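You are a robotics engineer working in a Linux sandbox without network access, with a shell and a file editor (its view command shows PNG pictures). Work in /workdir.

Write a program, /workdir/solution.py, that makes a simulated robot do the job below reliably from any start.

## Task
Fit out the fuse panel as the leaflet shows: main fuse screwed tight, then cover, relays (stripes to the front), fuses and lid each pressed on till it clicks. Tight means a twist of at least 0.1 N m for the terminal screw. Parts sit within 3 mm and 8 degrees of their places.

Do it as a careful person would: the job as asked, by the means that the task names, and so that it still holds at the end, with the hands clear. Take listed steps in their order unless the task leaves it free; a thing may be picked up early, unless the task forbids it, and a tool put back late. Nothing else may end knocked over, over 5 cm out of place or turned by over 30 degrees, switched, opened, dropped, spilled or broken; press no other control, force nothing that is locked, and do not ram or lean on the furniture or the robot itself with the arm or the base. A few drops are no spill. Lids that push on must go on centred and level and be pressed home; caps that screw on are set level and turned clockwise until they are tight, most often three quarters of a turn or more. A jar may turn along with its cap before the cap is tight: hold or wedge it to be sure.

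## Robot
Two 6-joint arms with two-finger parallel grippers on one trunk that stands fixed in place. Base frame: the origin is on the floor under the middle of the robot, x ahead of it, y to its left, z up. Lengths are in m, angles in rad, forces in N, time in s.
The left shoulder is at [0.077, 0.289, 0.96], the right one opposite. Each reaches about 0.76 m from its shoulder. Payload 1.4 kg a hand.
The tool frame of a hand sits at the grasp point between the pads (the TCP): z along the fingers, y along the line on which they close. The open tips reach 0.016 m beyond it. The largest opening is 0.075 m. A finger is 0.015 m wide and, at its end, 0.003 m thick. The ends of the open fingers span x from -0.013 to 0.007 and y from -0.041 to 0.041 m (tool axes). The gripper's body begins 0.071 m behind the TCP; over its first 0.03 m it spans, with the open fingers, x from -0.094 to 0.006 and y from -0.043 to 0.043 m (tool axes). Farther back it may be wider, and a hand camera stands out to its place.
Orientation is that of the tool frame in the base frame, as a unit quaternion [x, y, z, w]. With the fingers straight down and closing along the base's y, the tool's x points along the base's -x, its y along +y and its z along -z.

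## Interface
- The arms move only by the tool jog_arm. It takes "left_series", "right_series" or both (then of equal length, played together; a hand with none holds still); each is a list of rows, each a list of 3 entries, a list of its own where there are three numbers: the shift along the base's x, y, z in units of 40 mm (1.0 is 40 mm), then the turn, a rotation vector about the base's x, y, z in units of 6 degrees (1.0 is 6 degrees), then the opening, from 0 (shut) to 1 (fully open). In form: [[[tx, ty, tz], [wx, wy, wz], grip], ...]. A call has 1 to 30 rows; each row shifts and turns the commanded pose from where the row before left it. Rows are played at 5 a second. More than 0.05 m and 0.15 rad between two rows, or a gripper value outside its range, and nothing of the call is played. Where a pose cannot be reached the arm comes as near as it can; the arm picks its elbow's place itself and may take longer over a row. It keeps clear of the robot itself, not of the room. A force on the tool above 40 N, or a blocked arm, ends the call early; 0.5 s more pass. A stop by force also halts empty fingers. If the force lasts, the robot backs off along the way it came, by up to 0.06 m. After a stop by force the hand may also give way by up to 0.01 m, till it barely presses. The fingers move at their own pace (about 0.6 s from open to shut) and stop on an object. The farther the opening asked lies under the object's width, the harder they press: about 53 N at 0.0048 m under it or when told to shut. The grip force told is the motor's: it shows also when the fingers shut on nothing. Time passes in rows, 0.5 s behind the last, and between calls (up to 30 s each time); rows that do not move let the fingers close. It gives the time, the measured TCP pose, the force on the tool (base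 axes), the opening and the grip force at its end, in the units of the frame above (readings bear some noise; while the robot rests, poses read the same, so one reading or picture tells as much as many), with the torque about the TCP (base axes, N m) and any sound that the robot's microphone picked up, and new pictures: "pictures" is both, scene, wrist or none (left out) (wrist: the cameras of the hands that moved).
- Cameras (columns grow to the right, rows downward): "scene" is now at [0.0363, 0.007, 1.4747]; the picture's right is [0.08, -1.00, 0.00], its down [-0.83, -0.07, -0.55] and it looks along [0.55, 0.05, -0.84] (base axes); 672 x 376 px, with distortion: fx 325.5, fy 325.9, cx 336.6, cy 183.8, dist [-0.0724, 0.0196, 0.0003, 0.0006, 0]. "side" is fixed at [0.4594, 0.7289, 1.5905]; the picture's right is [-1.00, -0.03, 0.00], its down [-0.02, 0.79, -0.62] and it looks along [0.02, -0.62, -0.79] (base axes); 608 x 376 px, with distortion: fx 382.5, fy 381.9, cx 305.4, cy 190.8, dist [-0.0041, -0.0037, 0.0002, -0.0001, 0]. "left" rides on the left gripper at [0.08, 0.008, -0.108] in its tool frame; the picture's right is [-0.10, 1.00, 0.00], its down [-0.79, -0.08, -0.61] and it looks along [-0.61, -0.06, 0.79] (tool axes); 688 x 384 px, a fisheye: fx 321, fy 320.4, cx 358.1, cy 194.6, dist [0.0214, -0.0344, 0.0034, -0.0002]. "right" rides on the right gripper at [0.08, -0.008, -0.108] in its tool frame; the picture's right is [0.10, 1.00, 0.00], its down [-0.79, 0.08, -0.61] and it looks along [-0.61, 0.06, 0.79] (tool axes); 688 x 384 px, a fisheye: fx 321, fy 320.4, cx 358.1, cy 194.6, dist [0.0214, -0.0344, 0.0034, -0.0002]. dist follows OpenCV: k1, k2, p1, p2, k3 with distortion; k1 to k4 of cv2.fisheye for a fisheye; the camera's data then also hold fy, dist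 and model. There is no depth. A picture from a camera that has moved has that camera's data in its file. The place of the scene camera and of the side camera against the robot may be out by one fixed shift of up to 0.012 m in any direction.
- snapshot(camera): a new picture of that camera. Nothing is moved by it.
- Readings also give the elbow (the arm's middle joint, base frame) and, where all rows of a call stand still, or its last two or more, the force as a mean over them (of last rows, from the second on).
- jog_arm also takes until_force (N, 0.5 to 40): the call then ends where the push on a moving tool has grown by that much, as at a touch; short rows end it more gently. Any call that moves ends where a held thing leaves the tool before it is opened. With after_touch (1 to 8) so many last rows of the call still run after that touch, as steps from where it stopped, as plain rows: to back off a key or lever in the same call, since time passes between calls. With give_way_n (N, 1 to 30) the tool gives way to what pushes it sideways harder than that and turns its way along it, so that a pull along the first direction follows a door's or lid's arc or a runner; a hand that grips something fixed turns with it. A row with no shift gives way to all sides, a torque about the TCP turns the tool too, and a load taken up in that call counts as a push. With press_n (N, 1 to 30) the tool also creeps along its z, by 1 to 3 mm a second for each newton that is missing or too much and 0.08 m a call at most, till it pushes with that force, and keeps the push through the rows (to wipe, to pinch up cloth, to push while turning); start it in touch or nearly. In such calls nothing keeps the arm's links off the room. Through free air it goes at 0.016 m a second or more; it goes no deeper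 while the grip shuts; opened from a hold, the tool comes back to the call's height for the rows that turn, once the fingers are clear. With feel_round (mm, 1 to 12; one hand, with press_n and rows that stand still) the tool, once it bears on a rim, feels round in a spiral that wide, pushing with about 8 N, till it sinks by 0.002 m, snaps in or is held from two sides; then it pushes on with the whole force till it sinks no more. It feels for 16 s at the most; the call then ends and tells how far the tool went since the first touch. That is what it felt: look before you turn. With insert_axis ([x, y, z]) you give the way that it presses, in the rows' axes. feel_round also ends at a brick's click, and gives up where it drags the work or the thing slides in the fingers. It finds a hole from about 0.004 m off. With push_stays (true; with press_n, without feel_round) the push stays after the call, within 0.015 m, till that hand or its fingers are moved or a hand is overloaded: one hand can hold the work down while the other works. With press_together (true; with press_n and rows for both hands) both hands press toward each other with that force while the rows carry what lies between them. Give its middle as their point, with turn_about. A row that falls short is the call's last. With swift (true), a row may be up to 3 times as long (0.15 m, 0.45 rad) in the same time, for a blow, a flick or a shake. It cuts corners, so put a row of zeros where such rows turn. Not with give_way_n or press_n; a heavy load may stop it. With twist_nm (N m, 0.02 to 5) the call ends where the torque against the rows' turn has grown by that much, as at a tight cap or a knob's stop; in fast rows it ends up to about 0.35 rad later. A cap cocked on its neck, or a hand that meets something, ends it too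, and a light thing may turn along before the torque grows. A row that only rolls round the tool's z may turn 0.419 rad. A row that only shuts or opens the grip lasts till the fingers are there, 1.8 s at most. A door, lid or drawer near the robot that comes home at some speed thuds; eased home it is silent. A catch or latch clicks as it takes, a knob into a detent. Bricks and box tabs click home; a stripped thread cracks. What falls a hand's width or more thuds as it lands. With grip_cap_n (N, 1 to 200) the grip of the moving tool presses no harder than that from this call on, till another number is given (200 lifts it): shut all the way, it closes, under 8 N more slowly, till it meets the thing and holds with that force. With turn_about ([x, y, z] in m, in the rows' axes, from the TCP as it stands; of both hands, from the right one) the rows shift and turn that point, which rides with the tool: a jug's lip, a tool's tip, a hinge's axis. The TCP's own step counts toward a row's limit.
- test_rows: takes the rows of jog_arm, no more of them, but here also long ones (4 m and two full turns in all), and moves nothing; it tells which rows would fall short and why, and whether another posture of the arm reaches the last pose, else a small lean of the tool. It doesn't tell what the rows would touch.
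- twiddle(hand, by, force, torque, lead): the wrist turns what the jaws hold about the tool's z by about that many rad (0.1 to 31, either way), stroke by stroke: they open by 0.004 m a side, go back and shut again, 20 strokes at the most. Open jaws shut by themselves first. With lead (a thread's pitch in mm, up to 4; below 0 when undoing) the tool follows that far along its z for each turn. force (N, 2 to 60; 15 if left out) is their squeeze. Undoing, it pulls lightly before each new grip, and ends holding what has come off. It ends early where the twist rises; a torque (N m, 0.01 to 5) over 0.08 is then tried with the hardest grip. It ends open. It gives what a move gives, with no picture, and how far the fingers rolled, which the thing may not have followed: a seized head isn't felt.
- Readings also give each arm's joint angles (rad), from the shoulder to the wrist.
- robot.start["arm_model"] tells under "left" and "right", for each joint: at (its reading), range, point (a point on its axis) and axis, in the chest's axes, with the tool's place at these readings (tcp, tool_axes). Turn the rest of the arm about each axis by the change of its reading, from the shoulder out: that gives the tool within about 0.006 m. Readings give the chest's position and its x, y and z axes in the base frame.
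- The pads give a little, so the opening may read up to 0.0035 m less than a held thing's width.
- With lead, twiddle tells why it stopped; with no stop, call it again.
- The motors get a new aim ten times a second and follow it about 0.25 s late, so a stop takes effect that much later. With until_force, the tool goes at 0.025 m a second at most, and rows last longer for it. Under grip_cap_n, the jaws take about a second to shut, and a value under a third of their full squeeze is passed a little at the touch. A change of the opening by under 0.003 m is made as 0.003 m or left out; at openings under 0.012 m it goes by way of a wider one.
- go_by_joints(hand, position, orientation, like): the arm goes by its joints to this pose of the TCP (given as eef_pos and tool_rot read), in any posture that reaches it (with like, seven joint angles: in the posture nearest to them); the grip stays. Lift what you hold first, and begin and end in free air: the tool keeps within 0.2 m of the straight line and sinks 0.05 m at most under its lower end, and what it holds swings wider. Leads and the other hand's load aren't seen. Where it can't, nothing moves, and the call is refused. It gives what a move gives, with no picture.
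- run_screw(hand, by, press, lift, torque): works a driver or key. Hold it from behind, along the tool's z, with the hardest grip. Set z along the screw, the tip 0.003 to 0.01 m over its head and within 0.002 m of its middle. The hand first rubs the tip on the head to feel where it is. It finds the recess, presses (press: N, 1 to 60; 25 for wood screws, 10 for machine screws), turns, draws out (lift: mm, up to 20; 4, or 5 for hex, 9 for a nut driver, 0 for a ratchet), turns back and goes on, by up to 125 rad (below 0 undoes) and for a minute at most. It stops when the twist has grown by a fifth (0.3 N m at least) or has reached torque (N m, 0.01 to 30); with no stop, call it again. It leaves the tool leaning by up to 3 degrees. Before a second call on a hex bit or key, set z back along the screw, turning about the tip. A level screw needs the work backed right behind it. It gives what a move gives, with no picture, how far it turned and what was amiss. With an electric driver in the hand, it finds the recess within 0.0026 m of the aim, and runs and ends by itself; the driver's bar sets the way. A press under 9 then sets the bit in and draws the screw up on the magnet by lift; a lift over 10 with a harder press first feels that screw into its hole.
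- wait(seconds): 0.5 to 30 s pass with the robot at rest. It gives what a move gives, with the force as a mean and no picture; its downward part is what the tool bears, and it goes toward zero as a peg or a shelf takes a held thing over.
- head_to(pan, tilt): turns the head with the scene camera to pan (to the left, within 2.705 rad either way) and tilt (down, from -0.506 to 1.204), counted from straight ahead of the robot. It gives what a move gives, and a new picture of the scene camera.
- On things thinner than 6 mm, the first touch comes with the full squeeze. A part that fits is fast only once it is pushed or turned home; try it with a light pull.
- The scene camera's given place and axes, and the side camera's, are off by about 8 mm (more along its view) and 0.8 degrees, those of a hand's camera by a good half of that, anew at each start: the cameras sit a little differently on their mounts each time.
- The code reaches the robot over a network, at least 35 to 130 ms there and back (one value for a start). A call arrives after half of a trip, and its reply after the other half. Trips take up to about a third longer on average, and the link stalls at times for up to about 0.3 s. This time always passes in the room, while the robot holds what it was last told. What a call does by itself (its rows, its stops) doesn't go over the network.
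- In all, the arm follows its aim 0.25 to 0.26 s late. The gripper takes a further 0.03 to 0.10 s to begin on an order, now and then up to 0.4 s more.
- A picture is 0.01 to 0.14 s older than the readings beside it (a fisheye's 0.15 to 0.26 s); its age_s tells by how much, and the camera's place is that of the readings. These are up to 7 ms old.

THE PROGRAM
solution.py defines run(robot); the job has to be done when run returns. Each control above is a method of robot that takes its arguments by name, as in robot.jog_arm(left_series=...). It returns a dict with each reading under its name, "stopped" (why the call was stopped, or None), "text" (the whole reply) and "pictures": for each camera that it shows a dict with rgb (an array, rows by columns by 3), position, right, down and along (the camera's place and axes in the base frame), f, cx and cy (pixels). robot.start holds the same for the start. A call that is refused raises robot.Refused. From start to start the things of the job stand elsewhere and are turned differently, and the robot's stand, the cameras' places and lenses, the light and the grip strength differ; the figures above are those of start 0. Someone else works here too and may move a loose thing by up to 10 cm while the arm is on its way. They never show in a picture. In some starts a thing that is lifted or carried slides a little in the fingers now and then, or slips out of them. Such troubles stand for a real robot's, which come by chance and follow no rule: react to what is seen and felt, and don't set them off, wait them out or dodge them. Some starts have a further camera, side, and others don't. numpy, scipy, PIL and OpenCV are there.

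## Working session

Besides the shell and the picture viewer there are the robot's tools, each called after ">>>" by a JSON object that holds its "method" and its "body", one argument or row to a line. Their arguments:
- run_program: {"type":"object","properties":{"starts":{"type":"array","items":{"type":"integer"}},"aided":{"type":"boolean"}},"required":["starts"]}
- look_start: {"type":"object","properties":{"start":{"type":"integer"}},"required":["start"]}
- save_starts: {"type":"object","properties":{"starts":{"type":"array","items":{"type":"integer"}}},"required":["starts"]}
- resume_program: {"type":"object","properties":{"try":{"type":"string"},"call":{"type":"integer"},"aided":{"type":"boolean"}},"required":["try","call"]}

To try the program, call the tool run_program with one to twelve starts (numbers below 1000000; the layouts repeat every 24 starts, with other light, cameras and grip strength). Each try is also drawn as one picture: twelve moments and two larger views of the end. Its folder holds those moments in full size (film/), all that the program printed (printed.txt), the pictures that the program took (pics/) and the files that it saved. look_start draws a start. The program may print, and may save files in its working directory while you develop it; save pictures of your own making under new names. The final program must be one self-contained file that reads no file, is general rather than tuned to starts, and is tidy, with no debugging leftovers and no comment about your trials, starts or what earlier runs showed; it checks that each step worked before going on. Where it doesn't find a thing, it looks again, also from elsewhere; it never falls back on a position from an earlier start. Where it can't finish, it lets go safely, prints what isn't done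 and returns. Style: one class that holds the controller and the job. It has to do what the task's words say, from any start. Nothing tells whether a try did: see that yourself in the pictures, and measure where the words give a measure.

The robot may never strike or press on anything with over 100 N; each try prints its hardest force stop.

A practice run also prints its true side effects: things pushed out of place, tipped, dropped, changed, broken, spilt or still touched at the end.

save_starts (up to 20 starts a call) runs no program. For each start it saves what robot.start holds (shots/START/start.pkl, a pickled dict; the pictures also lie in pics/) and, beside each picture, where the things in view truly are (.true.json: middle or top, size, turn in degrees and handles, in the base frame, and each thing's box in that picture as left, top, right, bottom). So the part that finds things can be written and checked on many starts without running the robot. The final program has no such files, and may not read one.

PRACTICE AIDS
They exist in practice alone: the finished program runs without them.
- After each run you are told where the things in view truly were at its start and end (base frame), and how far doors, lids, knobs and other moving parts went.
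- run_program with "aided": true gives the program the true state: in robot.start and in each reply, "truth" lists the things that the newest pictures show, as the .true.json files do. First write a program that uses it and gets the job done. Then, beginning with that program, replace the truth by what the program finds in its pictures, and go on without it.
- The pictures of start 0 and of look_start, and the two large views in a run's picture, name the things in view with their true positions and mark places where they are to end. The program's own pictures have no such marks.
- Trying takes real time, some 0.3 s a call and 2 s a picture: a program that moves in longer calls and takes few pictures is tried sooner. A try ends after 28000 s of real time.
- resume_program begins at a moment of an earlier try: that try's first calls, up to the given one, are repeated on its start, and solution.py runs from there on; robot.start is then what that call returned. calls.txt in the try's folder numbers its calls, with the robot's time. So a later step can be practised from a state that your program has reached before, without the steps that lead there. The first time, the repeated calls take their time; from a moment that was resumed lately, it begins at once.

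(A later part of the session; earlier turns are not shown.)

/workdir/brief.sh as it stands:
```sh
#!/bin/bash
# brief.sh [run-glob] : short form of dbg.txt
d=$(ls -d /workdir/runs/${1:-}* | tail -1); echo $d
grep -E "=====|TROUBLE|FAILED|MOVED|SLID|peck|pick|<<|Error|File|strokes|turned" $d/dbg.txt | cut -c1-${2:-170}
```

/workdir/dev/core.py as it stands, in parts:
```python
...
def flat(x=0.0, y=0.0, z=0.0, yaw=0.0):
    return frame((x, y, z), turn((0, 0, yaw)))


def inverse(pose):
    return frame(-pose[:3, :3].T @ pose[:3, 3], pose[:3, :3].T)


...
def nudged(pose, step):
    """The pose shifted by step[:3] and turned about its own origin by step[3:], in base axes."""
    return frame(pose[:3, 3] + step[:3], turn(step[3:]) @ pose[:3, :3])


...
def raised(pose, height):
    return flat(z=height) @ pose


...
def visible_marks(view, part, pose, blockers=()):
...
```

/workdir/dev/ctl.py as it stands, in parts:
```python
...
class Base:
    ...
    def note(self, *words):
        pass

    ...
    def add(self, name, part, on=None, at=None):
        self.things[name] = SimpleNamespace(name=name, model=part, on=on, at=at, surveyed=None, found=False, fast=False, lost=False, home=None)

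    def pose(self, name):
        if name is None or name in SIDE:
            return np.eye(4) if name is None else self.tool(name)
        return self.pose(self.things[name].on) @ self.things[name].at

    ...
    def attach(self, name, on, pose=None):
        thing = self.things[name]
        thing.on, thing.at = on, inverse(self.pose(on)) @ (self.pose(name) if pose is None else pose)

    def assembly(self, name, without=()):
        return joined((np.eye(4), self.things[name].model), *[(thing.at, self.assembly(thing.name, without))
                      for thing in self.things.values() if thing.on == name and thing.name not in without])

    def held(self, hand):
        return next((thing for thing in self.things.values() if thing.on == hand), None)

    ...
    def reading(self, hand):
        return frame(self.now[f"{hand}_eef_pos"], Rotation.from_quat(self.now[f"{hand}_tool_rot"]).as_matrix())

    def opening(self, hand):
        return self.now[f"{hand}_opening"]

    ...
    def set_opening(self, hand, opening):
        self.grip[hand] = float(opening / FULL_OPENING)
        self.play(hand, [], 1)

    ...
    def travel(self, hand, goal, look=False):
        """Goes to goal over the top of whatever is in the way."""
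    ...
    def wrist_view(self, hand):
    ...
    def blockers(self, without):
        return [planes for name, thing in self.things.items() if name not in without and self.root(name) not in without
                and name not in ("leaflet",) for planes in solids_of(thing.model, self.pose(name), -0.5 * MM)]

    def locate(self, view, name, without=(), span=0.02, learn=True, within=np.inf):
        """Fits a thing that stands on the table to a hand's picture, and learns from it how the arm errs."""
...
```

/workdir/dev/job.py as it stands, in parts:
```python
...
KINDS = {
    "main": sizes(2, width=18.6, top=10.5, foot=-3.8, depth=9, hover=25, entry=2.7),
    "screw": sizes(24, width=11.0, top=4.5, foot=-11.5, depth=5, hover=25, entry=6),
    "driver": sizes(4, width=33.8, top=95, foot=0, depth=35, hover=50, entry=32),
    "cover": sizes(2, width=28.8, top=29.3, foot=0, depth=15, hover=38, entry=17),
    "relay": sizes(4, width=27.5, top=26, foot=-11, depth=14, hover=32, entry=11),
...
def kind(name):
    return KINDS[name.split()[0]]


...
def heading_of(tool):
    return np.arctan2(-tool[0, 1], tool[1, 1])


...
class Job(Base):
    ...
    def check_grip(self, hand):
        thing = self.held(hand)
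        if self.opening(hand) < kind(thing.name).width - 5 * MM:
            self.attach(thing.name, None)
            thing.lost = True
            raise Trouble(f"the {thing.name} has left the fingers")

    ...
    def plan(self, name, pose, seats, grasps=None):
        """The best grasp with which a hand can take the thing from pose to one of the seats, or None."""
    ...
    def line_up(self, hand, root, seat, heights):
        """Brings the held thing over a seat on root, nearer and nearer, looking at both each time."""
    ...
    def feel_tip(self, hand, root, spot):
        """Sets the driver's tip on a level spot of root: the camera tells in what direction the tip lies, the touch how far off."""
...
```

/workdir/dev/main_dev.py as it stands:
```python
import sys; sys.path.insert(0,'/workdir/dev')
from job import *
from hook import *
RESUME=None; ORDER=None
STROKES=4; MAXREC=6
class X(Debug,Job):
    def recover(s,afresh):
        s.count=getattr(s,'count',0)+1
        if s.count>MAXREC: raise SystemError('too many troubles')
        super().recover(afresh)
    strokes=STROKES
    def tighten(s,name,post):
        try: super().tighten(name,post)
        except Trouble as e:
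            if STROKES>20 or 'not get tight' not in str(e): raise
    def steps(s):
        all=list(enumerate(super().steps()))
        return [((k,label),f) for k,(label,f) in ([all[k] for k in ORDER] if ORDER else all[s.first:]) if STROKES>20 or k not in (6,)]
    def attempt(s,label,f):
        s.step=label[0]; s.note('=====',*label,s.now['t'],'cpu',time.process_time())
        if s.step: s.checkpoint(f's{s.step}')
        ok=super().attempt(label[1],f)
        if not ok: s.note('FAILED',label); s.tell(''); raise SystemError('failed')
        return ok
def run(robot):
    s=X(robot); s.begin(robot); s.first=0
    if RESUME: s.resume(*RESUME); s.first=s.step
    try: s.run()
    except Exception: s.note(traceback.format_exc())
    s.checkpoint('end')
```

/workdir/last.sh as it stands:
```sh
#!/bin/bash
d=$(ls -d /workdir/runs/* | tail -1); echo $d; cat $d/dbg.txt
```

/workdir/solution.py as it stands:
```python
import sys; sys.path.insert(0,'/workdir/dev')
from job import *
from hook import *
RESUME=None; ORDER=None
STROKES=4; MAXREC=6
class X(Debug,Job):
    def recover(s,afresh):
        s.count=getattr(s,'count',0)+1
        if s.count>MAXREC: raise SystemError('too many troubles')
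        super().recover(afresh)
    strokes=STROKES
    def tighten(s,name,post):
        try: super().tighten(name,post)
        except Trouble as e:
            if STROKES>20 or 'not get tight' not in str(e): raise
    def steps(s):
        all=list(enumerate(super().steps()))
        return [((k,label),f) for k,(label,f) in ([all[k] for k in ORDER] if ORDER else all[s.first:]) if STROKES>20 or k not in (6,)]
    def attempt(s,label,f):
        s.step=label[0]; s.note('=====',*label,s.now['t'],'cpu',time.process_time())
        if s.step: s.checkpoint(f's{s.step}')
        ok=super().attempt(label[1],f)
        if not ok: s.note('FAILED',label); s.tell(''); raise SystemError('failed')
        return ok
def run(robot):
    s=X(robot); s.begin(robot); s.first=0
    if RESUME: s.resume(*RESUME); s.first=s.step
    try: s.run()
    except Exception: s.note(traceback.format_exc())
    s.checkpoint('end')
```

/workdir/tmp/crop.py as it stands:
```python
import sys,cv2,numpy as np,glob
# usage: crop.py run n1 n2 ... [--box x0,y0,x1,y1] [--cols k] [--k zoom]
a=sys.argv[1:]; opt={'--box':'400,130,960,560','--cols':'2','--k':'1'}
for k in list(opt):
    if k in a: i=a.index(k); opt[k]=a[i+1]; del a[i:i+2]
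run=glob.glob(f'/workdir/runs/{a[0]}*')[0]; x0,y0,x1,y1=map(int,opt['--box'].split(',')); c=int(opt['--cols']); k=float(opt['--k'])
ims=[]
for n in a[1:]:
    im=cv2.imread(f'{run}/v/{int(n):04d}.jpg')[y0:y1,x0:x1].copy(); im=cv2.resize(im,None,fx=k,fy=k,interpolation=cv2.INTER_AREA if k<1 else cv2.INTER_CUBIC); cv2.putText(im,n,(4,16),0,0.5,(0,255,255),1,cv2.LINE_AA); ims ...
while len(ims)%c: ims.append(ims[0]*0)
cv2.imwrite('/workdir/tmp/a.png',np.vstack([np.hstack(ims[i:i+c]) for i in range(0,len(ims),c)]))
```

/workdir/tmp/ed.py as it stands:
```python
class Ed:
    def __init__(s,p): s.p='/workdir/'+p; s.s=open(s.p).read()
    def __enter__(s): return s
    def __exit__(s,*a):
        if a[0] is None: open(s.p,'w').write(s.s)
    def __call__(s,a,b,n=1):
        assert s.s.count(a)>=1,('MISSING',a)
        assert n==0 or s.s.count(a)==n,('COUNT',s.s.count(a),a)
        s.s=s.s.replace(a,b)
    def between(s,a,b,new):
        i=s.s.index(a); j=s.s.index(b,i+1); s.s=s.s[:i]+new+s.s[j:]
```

View /workdir/tmp/a.png

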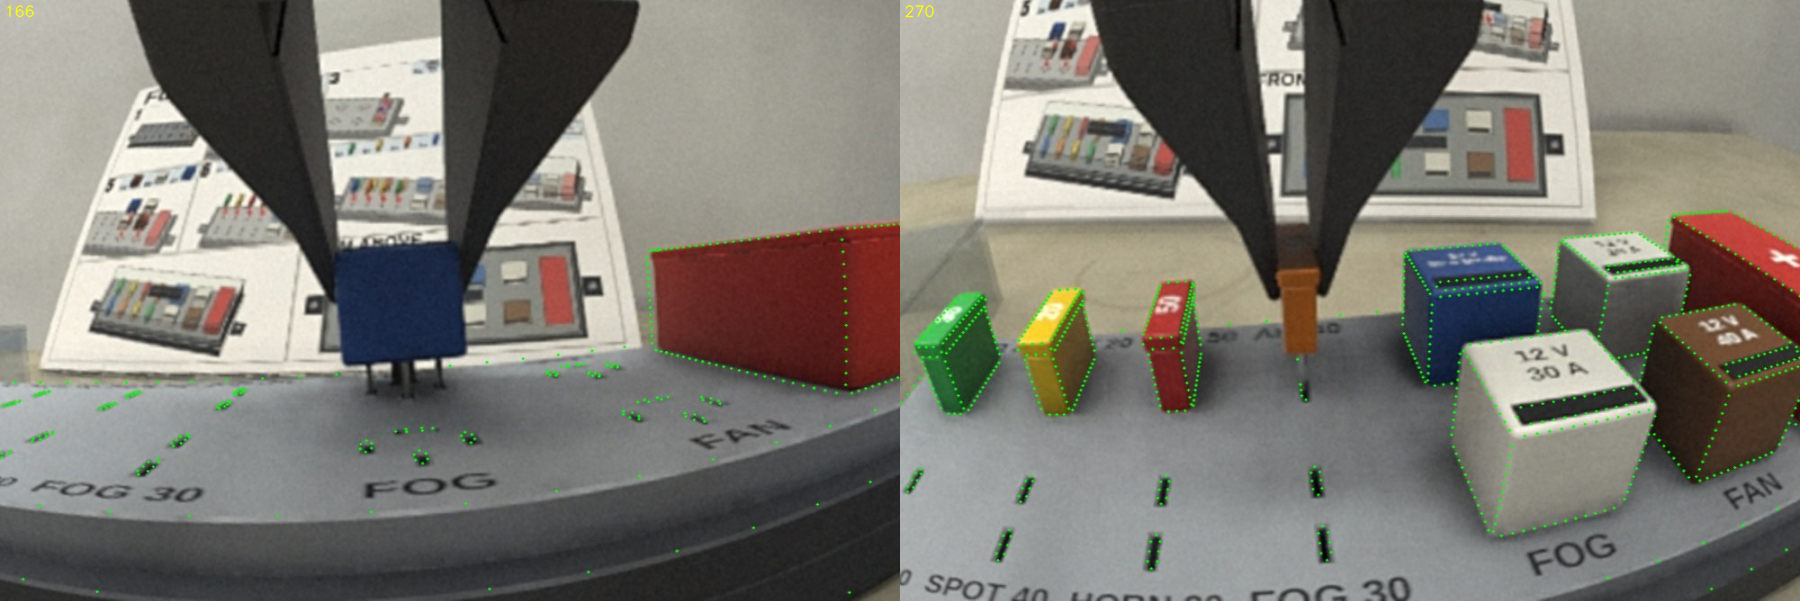

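>>> {"method": "run_program", "body": {
  "starts": [43],
  "aided": true
}}

```text
start 43: the program ran to its end; ended at 235 s after 90 calls; force stops 0; side effects: none; picture: runs/044_start43/film.png
truly, at the start (base frame, m): main fuse middle [0.734, -0.082, 0.763], turned -114.0 degrees; green fuse middle [0.512, 0.334, 0.771], turned -102.0 degrees; yellow fuse middle [0.473, 0.38, 0.771], turned -102.0 degrees; red fuse middle [0.45, 0.274, 0.771], turned -102.0 degrees; orange fuse middle [0.504, 0.299, 0.771], turned -102.0 degrees; blue fuse middle [0.465, 0.344, 0.771], turned -102.0 degrees; orange fuse middle [0.519, 0.37, 0.771], turned -102.0 degrees; yellow fuse middle [0.497, 0.264, 0.771], turned -102.0 degrees; green fuse middle [0.458, 0.309, 0.771], turned -102.0 degrees; blue relay middle [0.502, -0.254, 0.773], turned 165.0 degrees; white relay middle [0.467, -0.182, 0.773], turned -105.0 degrees; white relay middle [0.517, -0.196, 0.773], turned -105.0 degrees; brown relay middle [0.451, -0.24, 0.773], turned -15.0 degrees; terminal cover middle [0.732, -0.31, 0.755], turned -106.0 degrees; fuse panel lid middle [0.676, 0.394, 0.772], turned -110.0 degrees; fuse holder middle [0.485, 0.322, 0.753], turned -102.0 degrees
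truly, at the end (base frame, m): main fuse middle [0.615, -0.053, 0.787], turned -90.0 degrees; green fuse middle [0.512, 0.334, 0.771], turned -102.0 degrees; yellow fuse middle [0.473, 0.38, 0.771], turned -102.0 degrees; red fuse middle [0.45, 0.274, 0.771], turned -102.0 degrees; orange fuse middle [0.504, 0.299, 0.771], turned -102.0 degrees; blue fuse middle [0.465, 0.344, 0.771], turned -102.0 degrees; orange fuse middle [0.519, 0.37, 0.771], turned -102.0 degrees; yellow fuse middle [0.497, 0.264, 0.771], turned -102.0 degrees; green fuse middle [0.458, 0.309, 0.771], turned -102.0 degrees; blue relay middle [0.502, -0.254, 0.773], turned 165.0 degrees; white relay middle [0.467, -0.182, 0.773], turned -105.0 degrees; white relay middle [0.517, -0.196, 0.773], turned -105.0 degrees; brown relay middle [0.451, -0.24, 0.773], turned -15.0 degrees; terminal screw middle [0.59, -0.053, 0.787], turned -169.0 degrees; terminal screw middle [0.641, -0.053, 0.788], turned -135.0 degrees; terminal cover middle [0.732, -0.31, 0.755], turned -106.0 degrees
tightening screw 0: the stand does not show where it should
tightening screw 0: the stand does not show where it should
tightening screw 0: the stand does not show where it should
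tightening screw 0: the stand does not show where it should
tightening screw 0: the stand does not show where it should
```

```bash
cd /workdir; ./brief.sh | grep -v "stops so far" | head -150
```

```text
/workdir/runs/044_start43
[0] ===== 0 finding the parts 0.00 cpu 0.52
[6] ===== 1 laying the main fuse 11.60 cpu 3.47
[11] pick main fuse right tilt 57.00 heading 19.89 margin 0.39
[27] pick main fuse right tilt 40.00 heading 15.53 margin 0.48
[36] peck [0.00 0.00] [0.00 0.00] [ 1.49 -0.01 -0.22] ('truth-est', array([25.32, -0.32,  2.34]), 'tilt', 0, 'est', np.float64(0.1))
[37]    << jog_arm 97.60  right hand out of reach, approached as far as the arm can: row 1 (row 1: the arm can't take that pose from this posture; short by 0.0 m and 0.05
[38] ===== 2 starting screw 0 98.80 cpu 20.77
[38] pick screw 0 right tilt 50.00 heading 6.17 margin 0.42
[46] peck [0.00 0.00] [0.00 0.00] [ 1.73  0.64 -0.45] ('truth-est', array([25.38, -1.34,  3.07]), 'tilt', 2, 'est', np.float64(0.4))
[50] ===== 3 starting screw 1 116.80 cpu 22.95
[50] pick screw 1 right tilt 45.00 heading 6.53 margin 0.55
[58]    << jog_arm 131.40 stopped in row 6 (right hand): the held thing left the tool; the commanded pose is now the measured one stopped in row 6 (right hand): the held 
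[58] peck [0.00 0.00] [0.00 0.00] [-6.22 -4.92 -1.88] ('truth-est', array([33.47,  3.39,  2.62]), 'tilt', 0, 'est', np.float64(1.4))
[62] ===== 4 tightening screw 0 137.20 cpu 25.30
[63] pick driver right tilt 55.00 heading 36.32 margin 0.72
[66] TROUBLE tightening screw 0 the stand does not show where it should
[69] pick driver right tilt 55.00 heading 36.51 margin 0.71
[72] TROUBLE tightening screw 0 the stand does not show where it should
[75] pick driver right tilt 55.00 heading 37.30 margin 0.71
[78] TROUBLE tightening screw 0 the stand does not show where it should
[81] pick driver right tilt 55.00 heading 38.33 margin 0.69
[84] TROUBLE tightening screw 0 the stand does not show where it should
[87] pick driver right tilt 55.00 heading 37.46 margin 0.70
[90] TROUBLE tightening screw 0 the stand does not show where it should
[90] FAILED (4, 'tightening screw 0')
  File "solution.py", line 28, in run
  File "/workdir/dev/job.py", line 691, in run
  File "solution.py", line 23, in attempt
    if not ok: s.note('FAILED',label); s.tell(''); raise SystemError('failed')
SystemError: failed
```

```bash
cd /workdir; ./last.sh | cut -c1-260 | sed -n '/^\[16\]/,/^\[69\]/p' | grep -v "shift\|travel room"; python3 tmp/crop.py 044 56 58 64 66 --box 250,50,1150,768 --k 0.9
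```

```text
[16] shut t 40.10 tip [ 123.90 -142.35   -3.23] F [-1.22 -0.11  0.89] M [-0.04  0.02 -0.03] open 32.00 54.50
[16] hold main fuse [-0.13  0.12  0.76] [-0.07  0.11 -0.07]
[18] locate panel 0.55 170 [-2.24 -0.16 -0.73] [ 0.08 -0.11  0.12]
[18] fit main fuse 0.68 95 [-0.11  0.04 -0.29] [ 0.01  0.01 -0.00]
[18] fit main fuse 0.72 101 [-0.38 -0.29 -0.28] [ 0.14 -0.11  0.02]
[19] off seat [3.19 0.30 0.09] [ 0.22 -0.74  0.20] F [ 0.10 -0.70  2.20] 47.40
[23] locate panel 0.76 482 [22.27 -3.87 -5.05] [-2.89  1.33  2.08]
[24] locate panel 0.72 407 [-0.02 -2.50  1.03] [-0.08  0.14 -0.27]
[25] locate panel 0.59 287 [-0.84 -2.72 -0.14] [-0.26  0.11 -0.16]
[26] locate panel 0.67 383 [-1.11 -1.67  1.26] [-0.17 -0.03 -0.20]
[27] locate panel 0.92 339 [-0.91 -1.20 -0.38] [-0.04  0.08 -0.15]
[27] fit main fuse 0.80 145 [ 2.99 -1.61 -0.18] [-0.01 -0.06  0.50]
[27] fit main fuse 0.80 144 [ 2.99 -1.61 -0.18] [-0.01 -0.06  0.50]
[27] fit main fuse 0.81 146 [ 2.98 -1.59 -0.18] [-0.02 -0.07  0.53]
[27] fit main fuse 0.42 75 [ 2.60 -1.56  0.12] [ -0.00  -0.96 -10.21]
[27] pick main fuse right tilt 40.00 heading 15.53 margin 0.48
[29] locate panel 0.87 391 [ 0.69 -1.09 -0.17] [-0.04 -0.08 -0.20]
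[29] fit main fuse 0.75 102 [ 1.15  0.77 -0.17] [ 0.20  0.01 -0.44]
[29] fit main fuse 0.79 107 [ 1.60  0.79 -0.21] [ 0.15  0.81 -0.32]
[29] fit main fuse 0.42 55 [ 1.29  0.53 -0.02] [-0.01 -0.13  8.80]
[29] fit main fuse 0.49 71 [ 0.92  1.72 -0.02] [ 0.01 -0.12 -3.75]
[30] locate panel 0.79 362 [ 0.70 -1.02 -0.36] [-0.04 -0.05 -0.19]
[30] fit main fuse 0.82 111 [-0.24 -0.03  0.18] [ 0.17 -0.55 -0.15]
[30] fit main fuse 0.80 109 [-0.26 -0.03  0.18] [ 0.17 -0.59 -0.15]
[30] fit main fuse 0.48 57 [-0.03  0.74  0.25] [-0.00 -0.27  6.67]
[30] fit main fuse 0.39 59 [0.00 1.86 0.20] [-0.06 -0.85 -6.99]
[32] shut t 89.40 tip [  4.16 -46.85   9.02] F [0.06 0.24 0.60] M [-0.03  0.00  0.03] open 18.20 55.00
[32] hold main fuse [ 0.59 -0.12  0.71] [-0.13  0.02  0.03]
[34] locate panel 0.91 369 [-0.50  0.06  0.35] [-0.02  0.00 -0.03]
[34] fit main fuse 0.77 77 [-0.03 -0.03  0.13] [ 0.00 -0.05  0.04]
[34] fit main fuse 0.74 74 [ 2.06  0.49 -0.41] [-0.03 -1.01 -0.17]
[34] off seat [-0.26 -0.38 24.22] [-0.37  0.35 -0.14] F [1.00 0.50 0.20] 92.50
[35] locate panel 0.87 323 [-0.35 -0.87 -0.22] [-0.05  0.01  0.04]
[35] fit main fuse 0.65 65 [-0.01  0.02  0.07] [-0.00  0.03 -0.02]
[35] fit main fuse 0.76 74 [-0.44 -0.07  1.05] [-0.01 -1.96 -0.15]
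[35] off seat [-0.17  0.37  9.11] [ 0.20 -0.35 -0.04] F [ 0.80 -0.80  0.80] 94.00
[36] locate panel 0.82 297 [-1.04 -0.42 -2.07] [-0.11  0.07  0.02]
[36] off seat [ 1.49 -0.01 -0.22] [ 0.09 -0.16 -0.20] F [0.20 1.30 7.50] 96.10
[36] peck [0.00 0.00] [0.00 0.00] [ 1.49 -0.01 -0.22] ('truth-est', array([25.32, -0.32,  2.34]), 'tilt', 0, 'est', np.float64(0.1))
[37]    << jog_arm 97.60  right hand out of reach, approached as far as the arm can: row 1 (row 1: the arm can't take that pose from this posture; short by 0.0 m and 0.052 rad)
[38] locate panel 0.81 323 [-0.68  0.70  0.47] [ 0.02 -0.04  0.05]
[38] fit main fuse 0.73 66 [0.34 0.16 0.79] [ 2.59 -0.97  1.53]
[38] ===== 2 starting screw 0 98.80 cpu 20.77
[38] CHECKPOINT s2 call 38 t 98.80 real 192.62
[38] pick screw 0 right tilt 50.00 heading 6.17 margin 0.42
[39] locate tray 0.67 230 [ 1.97  1.84 -1.95] [-0.14  0.22  0.01]
[40] locate tray 0.73 242 [ 0.05  1.20 -0.81] [-0.21  0.14  0.33]
[42] shut t 105.90 tip [ 118.40 -203.45   -3.03] F [-0.08  0.13 -0.10] M [ 0.00  0.03 -0.02] open 9.60 54.70
[42] hold screw 0 [ 1.92 -0.78 -0.03] [0.14 0.07 0.12]
[44] locate panel 0.87 163 [ 0.31 -0.85 -0.16] [-0.00 -0.00 -0.07]
[44] off seat [-1.61 -0.61 28.81] [-0.41 -0.16  0.24] F [-1.90 -0.30  0.00] 109.50
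[45] locate panel 0.77 170 [ 0.91 -1.18 -0.32] [ 0.04 -0.05 -0.09]
[45] off seat [-0.67  0.21 10.91] [-0.18  0.08  0.31] F [-1.60 -1.50  0.50] 110.80
[46] locate panel 0.67 156 [-0.98  0.94 -1.59] [-0.08  0.09  0.06]
[46] off seat [ 1.73  0.64 -0.45] [ 0.60  0.13 -0.11] F [2.20 0.40 4.10] 112.70
[46] peck [0.00 0.00] [0.00 0.00] [ 1.73  0.64 -0.45] ('truth-est', array([25.38, -1.34,  3.07]), 'tilt', 2, 'est', np.float64(0.4))
[47] start turn 0
[48] off seat [ 1.30  1.48 -0.53] [ 0.68 -0.30 -0.13] F [ 0.40 -0.10  1.60] 114.60
[50] locate panel 0.69 155 [ 0.47 -0.13  0.91] [ 0.18 -0.08 -0.08]
[50] ===== 3 starting screw 1 116.80 cpu 22.95
[50] CHECKPOINT s3 call 50 t 116.80 real 253.21
[50] pick screw 1 right tilt 45.00 heading 6.53 margin 0.55
[51] locate tray 0.73 257 [-1.16 -0.37 -0.51] [-0.08  0.16 -0.16]
[52] locate tray 0.65 208 [-2.03 -0.76 -0.25] [-0.14  0.04 -0.14]
[54] shut t 123.70 tip [  76.42 -184.95   -0.59] F [-1.69 -0.32  0.55] M [ 0.03  0.01 -0.01] open 8.90 55.20
[54] hold screw 1 [-1.09  0.83 -0.71] [-0.03  0.13 -0.10]
[56] locate panel 0.90 395 [ 0.11 -1.08 -0.53] [-0.12  0.00  0.03]
[56] off seat [ 0.72  1.52 28.50] [-0.05 -0.02 -0.07] F [0.10 0.20 0.60] 127.60
[57] locate panel 0.87 376 [ 0.12 -0.80 -0.42] [-0.07  0.01  0.03]
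[57] off seat [-0.60 -0.24  9.64] [-0.10  0.07 -0.06] F [-1.00 -0.30  0.60] 129.00
[58]    << jog_arm 131.40 stopped in row 6 (right hand): the held thing left the tool; the commanded pose is now the measured one stopped in row 6 (right hand): the held thing left the tool; the commanded pose is now the measured one
[58] locate panel 0.86 341 [-0.98  0.98 -0.57] [-0.07 -0.02  0.18]
[58] off seat [-6.22 -4.92 -1.88] [-0.88  1.04 -0.17] F [-2.80 -2.10  2.60] 131.40
[58] peck [0.00 0.00] [0.00 0.00] [-6.22 -4.92 -1.88] ('truth-est', array([33.47,  3.39,  2.62]), 'tilt', 0, 'est', np.float64(1.4))
[59] start turn 56
[60] off seat [-8.39  0.80 -3.46] [ -0.30   3.79 -54.67] F [-6.10 -0.40  5.40] 134.80
[62] locate panel 0.83 241 [2.37 0.16 3.51] [ 0.21 -0.23 -0.18]
[62] rise 4.20 0.61 [(-169.0, 0.795), (-135.0, 0.796)]
[62] ===== 4 tightening screw 0 137.20 cpu 25.30
[62] CHECKPOINT s4 call 62 t 137.20 real 314.30
[63] locate stand 0.68 120 [-13.99  -1.79  -0.25] [-0.01 -0.06 31.16]
[63] fit driver 0.74 59 [-0.13  0.11  0.67] [ 1.76  1.37 11.25]
[63] fit driver 0.73 57 [-0.26 -0.07  0.64] [ 1.67  1.47 11.78]
[63] fit driver 0.75 58 [-0.38 -0.21  0.76] [ 1.51  1.52 11.18]
[63] pick driver right tilt 55.00 heading 36.32 margin 0.72
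[64] locate stand 0.69 11 [5.81 0.57 0.42] [-0.01 -0.02 -0.03]
[65] locate stand 0.76 13 [5.81 0.60 0.42] [-0.01 -0.02  0.16]
[66] locate stand 0.71 12 [6.17 0.49 0.44] [-0.01 -0.02  0.04]
[66] TROUBLE tightening screw 0 the stand does not show where it should
[68] survey stand [ 0.52 -0.35] 19.16 0.85
[68] survey fuse rack [0.46 0.31] -12.00 0.58
[68] survey relay rack [ 0.46 -0.21] -12.00 0.74
[68] survey tray [ 0.71 -0.08] -23.77 0.59
[68] survey cover [ 0.70 -0.30] -24.00 0.68
[68] survey lid [0.64 0.38] -18.00 0.84
[69] locate stand 0.70 119 [-0.98 -2.56 -0.23] [-0.07 -0.04 -0.38]
```

View /workdir/tmp/a.png

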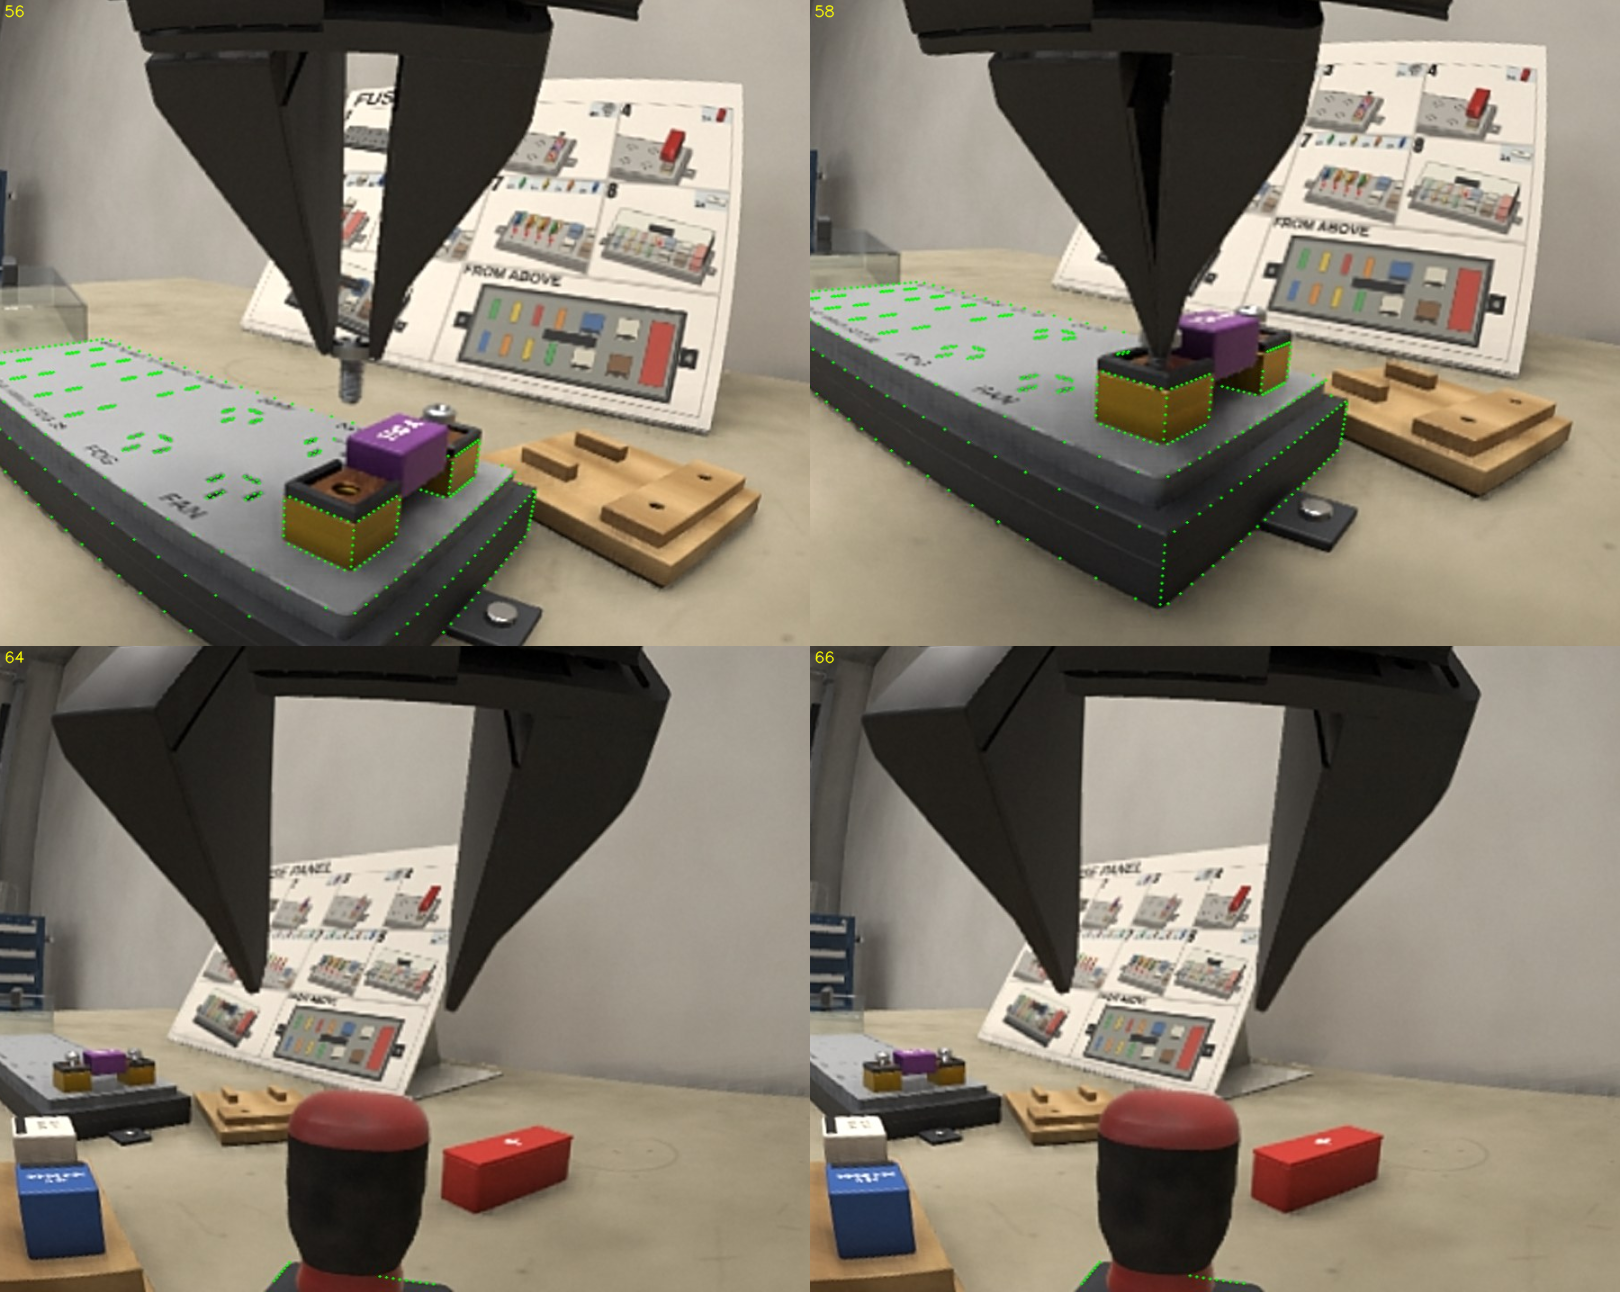

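```bash
cd /workdir; python3 - <<'P'
import sys; sys.path.insert(0,'tmp')
from ed import Ed
with Ed('dev/ctl.py') as e:
    e('''                self.aim[hand] = nudged(self.reading(hand), self.sag[hand])
                break
''','''                self.aim[hand] = nudged(self.reading(hand), self.sag[hand])
                self.check_grip(hand)
                break
''')
    e("                self.learnt.add(hand)\n","                self.learnt.add(hand)\n                self.things[\"panel\"].found = True\n")
with Ed('dev/job.py') as e:
    e('''    ahead = -2 * MM if size is KINDS["screw"] else depth / 2 * np.tan(tilt) - 6 * MM / np.cos(tilt)
''','''    ahead = depth / 2 * np.tan(tilt) - 6 * MM / np.cos(tilt)
    if size is KINDS["screw"]:
        ahead = -3.5 * MM / np.tan(2 * max(tilt, 20 * DEG))
''')
    e("width=11.0, top=4.5, foot=-11.5, depth=5,","width=11.0, top=4.5, foot=-11.5, depth=6.3,")
    e('''        if self.opening(hand) < kind(thing.name).width - 5 * MM:
            self.attach(thing.name, None)
            thing.lost = True
''','''        if thing and self.opening(hand) < kind(thing.name).width - 5 * MM:
            self.attach(thing.name, None)
            thing.lost = True
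            self.set_opening(hand, min(kind(thing.name).width + 7 * MM, FULL_OPENING))
''')
    e('''        self.travel(hand, raised(expected @ plan.grasp, size.depth + 0.022), look=True)
''','''        tool = expected @ plan.grasp
        self.travel(hand, tool @ flat(z=-0.075) if name == "driver" else raised(tool, size.depth + 0.022), look=True)
''')
    e('''            view = self.wrist_view(hand)
            if self.locate(view, root, loose, span, learn, within):
''','''            view = self.wrist_view(hand)
            if self.held(hand) and len(visible_marks(view, self.assembly(root, loose), self.pose(root), self.blockers([root]))) < 55:
                self.note("out of sight", root)
                return view
            if self.locate(view, root, loose, span, learn, within):
''')
    e('''                top = flat(z=32.7 * MM) @ at @ flat(14 * MM)
                self.line_up(hand, on, top, (0.015,))
                self.feel_tip(hand, on, top)
''','''                forward = at @ flat(yaw=heading_of(inverse(thing.at)))
                self.line_up(hand, on, forward @ flat(-0.05) @ inverse(forward) @ at, (0.048,))
                self.feel_tip(hand, on, forward @ flat(14 * MM, 0, 32.7 * MM) @ inverse(forward) @ at)
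''')
P
grep -h "\] rise" runs/041*/dbg.txt | awk '{print $4}' | tr '\n' ' '; sed -i 's/^RESUME=None/RESUME=("044_start43","s2")/' dev/main_dev.py; cp dev/main_dev.py solution.py; grep -n "def feel_tip" -A8 dev/job.py | head -12
```

```text
0.92 0.92 0.94 0.94 0.91 0.93 0.91 0.93 0.93 0.93 0.93 0.90 0.91 0.91 0.88 0.84 0.88 0.89 0.90 0.86 0.91 0.90 0.92 0.92 0.92 0.89 0.93 0.89 0.90 0.90 0.87 0.88 0.87 0.88 0.87 0.88 0.85 0.88 0.89 0.89 0.88 0.90 0.90 0.89 0.90 0.90 0.91 0.94 0.93 0.96 0.96 0.96 536:    def feel_tip(self, hand, root, spot):
537-        """Sets the driver's tip on a level spot of root: the camera tells in what direction the tip lies, the touch how far off."""
538-        place, pose = self.pose(root) @ spot, self.pose("driver")
539-        over = [self.holding(hand, raised(pose, max(place[2, 3] + 7 * MM - pose[2, 3], 0))), self.holding(hand, raised(place, 7 * MM))]
540-        down = [self.holding(hand, raised(place, height * MM), force) for height, force in ((4, 0), (1, 0), (-1, 2), (-2, 4))]
541-        self.play(hand, over + down, look=True)
542-        view = self.sight(hand, root, learn=False)
543-        pose, before = self.pose("driver"), self.things["driver"].at
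544-        ray = pose[:3, 3] - view.pose[:3, 3]
```

```bash
cd /workdir; sed -i 's/forward @ flat(14 \* MM, 0, 32.7 \* MM)/forward @ flat(-14 * MM, 0, 32.7 * MM)/' dev/job.py; grep -c "flat(-14 \* MM, 0, 32.7" dev/job.py
```

```text
1
```

>>> {"method": "resume_program", "body": {
  "try": "044_start43",
  "call": 38,
  "aided": true
}}

```text
start 43: the program ran to its end; ended at 508 s after 191 calls; force stops 0; side effects: relay is still touched; picture: runs/045_start43/film.png
truly, at the start (base frame, m): main fuse middle [0.734, -0.082, 0.763], turned -114.0 degrees; green fuse middle [0.512, 0.334, 0.771], turned -102.0 degrees; yellow fuse middle [0.473, 0.38, 0.771], turned -102.0 degrees; red fuse middle [0.45, 0.274, 0.771], turned -102.0 degrees; orange fuse middle [0.504, 0.299, 0.771], turned -102.0 degrees; blue fuse middle [0.465, 0.344, 0.771], turned -102.0 degrees; orange fuse middle [0.519, 0.37, 0.771], turned -102.0 degrees; yellow fuse middle [0.497, 0.264, 0.771], turned -102.0 degrees; green fuse middle [0.458, 0.309, 0.771], turned -102.0 degrees; blue relay middle [0.502, -0.254, 0.773], turned 165.0 degrees; white relay middle [0.467, -0.182, 0.773], turned -105.0 degrees; white relay middle [0.517, -0.196, 0.773], turned -105.0 degrees; brown relay middle [0.451, -0.24, 0.773], turned -15.0 degrees; terminal cover middle [0.732, -0.31, 0.755], turned -106.0 degrees; fuse panel lid middle [0.676, 0.394, 0.772], turned -110.0 degrees; fuse holder middle [0.485, 0.322, 0.753], turned -102.0 degrees
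truly, at the end (base frame, m): main fuse middle [0.615, -0.053, 0.787], turned -90.0 degrees; green fuse middle [0.512, 0.334, 0.771], turned -102.0 degrees; yellow fuse middle [0.473, 0.38, 0.771], turned -102.0 degrees; red fuse middle [0.45, 0.274, 0.771], turned -102.0 degrees; orange fuse middle [0.504, 0.299, 0.771], turned -102.0 degrees; blue fuse middle [0.465, 0.344, 0.771], turned -102.0 degrees; orange fuse middle [0.519, 0.37, 0.771], turned -102.0 degrees; yellow fuse middle [0.497, 0.264, 0.771], turned -102.0 degrees; green fuse middle [0.458, 0.309, 0.771], turned -102.0 degrees; blue relay middle [0.503, -0.254, 0.839], turned -105.0 degrees; white relay middle [0.467, -0.182, 0.773], turned -105.0 degrees; white relay middle [0.517, -0.196, 0.773], turned -105.0 degrees; brown relay middle [0.451, -0.24, 0.773], turned -15.0 degrees; terminal cover middle [0.615, -0.053, 0.785], turned -90.0 degrees; fuse panel lid middle [0.676, 0.394, 0.772], turned -110.0 degrees; relay holder middle [0.484, -0.218, 0.753], turned -105.0 degrees
putting the screwdriver back: the driver sticks in the stand
putting the screwdriver back: the driver does not go into its place
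a blue relay: the relay 01 sticks in the relay rack
a blue relay: the right arm has no free way to its goal
a blue relay: the relay 01 sticks in the relay rack
a blue relay: the right arm has no free way to its goal
a blue relay: the right arm has no free way to its goal
```

```bash
cd /workdir; ./brief.sh | grep -v "stops so far" | head -150
```

```text
/workdir/runs/045_start43
[38] ===== 2 starting screw 0 98.80 cpu 0.65
[38] pick screw 0 right tilt 55.00 heading -8.83 margin 0.47
[46] peck [0.00 0.00] [0.00 0.00] [0.82 0.84 1.06] ('truth-est', array([26.14, -1.47,  1.72]), 'tilt', 3, 'est', np.float64(0.2))
[50] ===== 3 starting screw 1 118.90 cpu 3.48
[50] pick screw 1 right tilt 45.00 heading 6.26 margin 0.50
[58] peck [0.00 0.00] [0.00 0.00] [-1.41 -0.71  0.09] ('truth-est', array([27.66, -1.02,  1.77]), 'tilt', 0, 'est', np.float64(0.4))
[62] ===== 4 tightening screw 0 138.70 cpu 5.66
[64] pick driver right tilt 55.00 heading 35.52 margin 0.73
[70] strokes 104.00 from 73.01
[84] turned 98.00 twist 0.0328 -1.59
[89] SLID [-0.91 -4.27  1.56] [-2.30  0.61 -0.05]
[93] turned 98.00 twist 0.0482 9.98
[96] turned 98.00 twist 0.0298 3.84
[104] SLID [-1.17 -5.54  2.03] [-3.59  1.00 -0.06]
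[108] turned 98.00 twist 0.0557 -3.58
[109] ===== 5 tightening screw 1 252.30 cpu 31.22
[109] strokes 128.00 from 75.13
[119] turned 98.00 twist 0.0058 -3.78
[121] turned 98.00 twist 0.0456 -3.60
[123] turned 98.00 twist -0.0116 -4.44
[125] turned 98.00 twist -0.0239 -3.86
[126] ===== 7 putting the screwdriver back 295.90 cpu 35.91
[132] peck [0.00 0.00] [0.00 0.00] [ 3.81  0.37 27.13] ('truth-est', array([24.92,  3.99,  2.16]), 'tilt', 83, 'est', np.float64(0.6))
[133] TROUBLE putting the screwdriver back the driver sticks in the stand
[141] peck [0.00 0.00] [0.00 0.00] [ 2.02 -0.72 31.88] 
[142] peck [0.00 0.00] [-1.00  0.50] [ 1.65  0.50 31.80] ('truth-est', array([25.56,  2.75,  4.05]), 'tilt', 83, 'est', np.float64(0.4))
[143] peck [0.00 0.00] [-2.00  0.15] [ 0.97  0.93 31.99] ('truth-est', array([26.26,  2.56,  4.23]), 'tilt', 83, 'est', np.float64(0.5))
[145] peck [0.00 0.00] [-2.68 -0.50] [-4.63 -1.34 34.01] ('truth-est', array([26.09,  2.27,  4.00]), 'tilt', 83, 'est', np.float64(0.4))
[147] peck [0.00 0.00] [-1.68  0.44] [ 0.63  1.51 31.94] ('truth-est', array([25.68,  1.95,  4.58]), 'tilt', 84, 'est', np.float64(0.8))
[148] peck [0.00 0.00] [-2.12 -0.56] [ 0.75 -0.52 31.72] ('truth-est', array([25.72,  1.34,  4.59]), 'tilt', 83, 'est', np.float64(0.7))
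[151] peck [0.00 0.00] [0.00 0.00] [ 1.83 -1.41 31.65] ('truth-est', array([26.00,  1.40,  4.67]), 'tilt', 83, 'est', np.float64(0.3))
[152] peck [0.00 0.00] [-1.00  0.99] [ 0.24  0.67 31.85] ('truth-est', array([25.81,  1.50,  4.12]), 'tilt', 83, 'est', np.float64(0.3))
[153] peck [-0.25 -0.25] [-1.17  0.52] [ 1.22  0.33 31.67] ('truth-est', array([26.30,  2.50,  4.39]), 'tilt', 83, 'est', np.float64(0.2))
[154] peck [-0.25 -0.25] [-2.17  0.11] [ 0.44 -0.52 31.82] ('truth-est', array([25.47,  1.87,  4.71]), 'tilt', 83, 'est', np.float64(0.2))
[155] peck [-0.25  0.00] [-2.65  0.30] [-0.53  1.21 31.89] ('truth-est', array([26.01,  2.55,  4.57]), 'tilt', 83, 'est', np.float64(0.2))
[157] peck [-0.25  0.00] [-2.45 -0.54] [-0.27 -1.20 31.72] ('truth-est', array([25.95,  2.42,  4.23]), 'tilt', 82, 'est', np.float64(0.4))
[160] peck [-0.25  0.00] [0.00 0.00] [ 1.85 -1.38 31.75] ('truth-est', array([25.77,  1.61,  4.26]), 'tilt', 83, 'est', np.float64(0.2))
[161] peck [-0.25  0.00] [-1.00  0.97] [ 1.11  0.90 31.72] ('truth-est', array([25.50,  1.70,  4.44]), 'tilt', 83, 'est', np.float64(0.3))
[162] peck [-0.25  0.00] [-1.95  0.34] [ 0.23  0.72 31.80] ('truth-est', array([25.39,  2.09,  4.56]), 'tilt', 83, 'est', np.float64(0.5))
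[163] peck [-0.25  0.00] [-2.29 -0.16] [-1.05 -1.30 31.94] ('truth-est', array([25.87,  1.52,  4.18]), 'tilt', 83, 'est', np.float64(0.1))
[164] peck [-0.25  0.00] [-1.72  0.75] [ 1.60 -0.05 31.72] ('truth-est', array([25.86,  2.13,  4.42]), 'tilt', 83, 'est', np.float64(0.2))
[165] peck [-0.25  0.00] [-2.72  0.78] [-0.41  0.39 31.87] ('truth-est', array([25.52,  2.04,  4.60]), 'tilt', 83, 'est', np.float64(0.5))
[166] TROUBLE putting the screwdriver back the driver does not go into its place
[174] SLID [ 2.98  2.98 -1.24] [ 1.63 -1.70 -0.07]
[175] peck [0.00 0.00] [0.00 0.00] [ 3.07  0.12 28.57] ('truth-est', array([26.35,  3.74,  3.82]), 'tilt', 83, 'est', np.float64(1.0))
[180] ===== 8 the cover 404.90 cpu 50.49
[181] pick cover right tilt 50.00 heading -15.93 margin 0.53
[189] peck [0.00 0.00] [0.00 0.00] [ 0.61 -0.74 11.45] ('truth-est', array([25.19, -1.13,  0.04]), 'tilt', 0, 'est', np.float64(0.3))
[192]    << jog_arm 428.60  heard: snap
[195] ===== 9 a blue relay 431.80 cpu 53.37
[196] pick relay 01 right tilt 15.00 heading -14.68 margin 0.81
[204] peck [0.00 0.00] [0.00 0.00] [-0.06 -1.05 11.03] ('truth-est', array([26.05,  3.34,  1.96]), 'tilt', 0, 'est', np.float64(0.3))
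[205] peck [0.00 0.00] [0.04 0.73] [1.23 0.13 8.70] ('truth-est', array([25.92,  4.47,  0.60]), 'tilt', 1, 'est', np.float64(0.2))
[206]    << jog_arm 455.90 stopped in row 5 (right hand): the force on the tool changed by as much as was asked; the commanded pose now lies on the row's line, as far alo
[206] TROUBLE a blue relay the relay 01 sticks in the relay rack
[207] TROUBLE a blue relay the right arm has no free way to its goal
[213] peck [0.00 0.00] [0.00 0.00] [ 0.64 -1.11  4.93] ('truth-est', array([25.67,  3.26, -0.31]), 'tilt', 0, 'est', np.float64(0.2))
[218] pick relay 01 right tilt 15.00 heading -15.17 margin 0.80
[226] peck [0.00 0.00] [0.00 0.00] [ 1.33 -0.57  8.74] ('truth-est', array([25.95,  3.73,  0.65]), 'tilt', 1, 'est', np.float64(0.1))
[227] TROUBLE a blue relay the relay 01 sticks in the relay rack
[228] TROUBLE a blue relay the right arm has no free way to its goal
[229] TROUBLE a blue relay the right arm has no free way to its goal
[229] FAILED (9, 'a blue relay')
  File "solution.py", line 28, in run
  File "/workdir/dev/job.py", line 698, in run
  File "solution.py", line 23, in attempt
    if not ok: s.note('FAILED',label); s.tell(''); raise SystemError('failed')
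SystemError: failed
```

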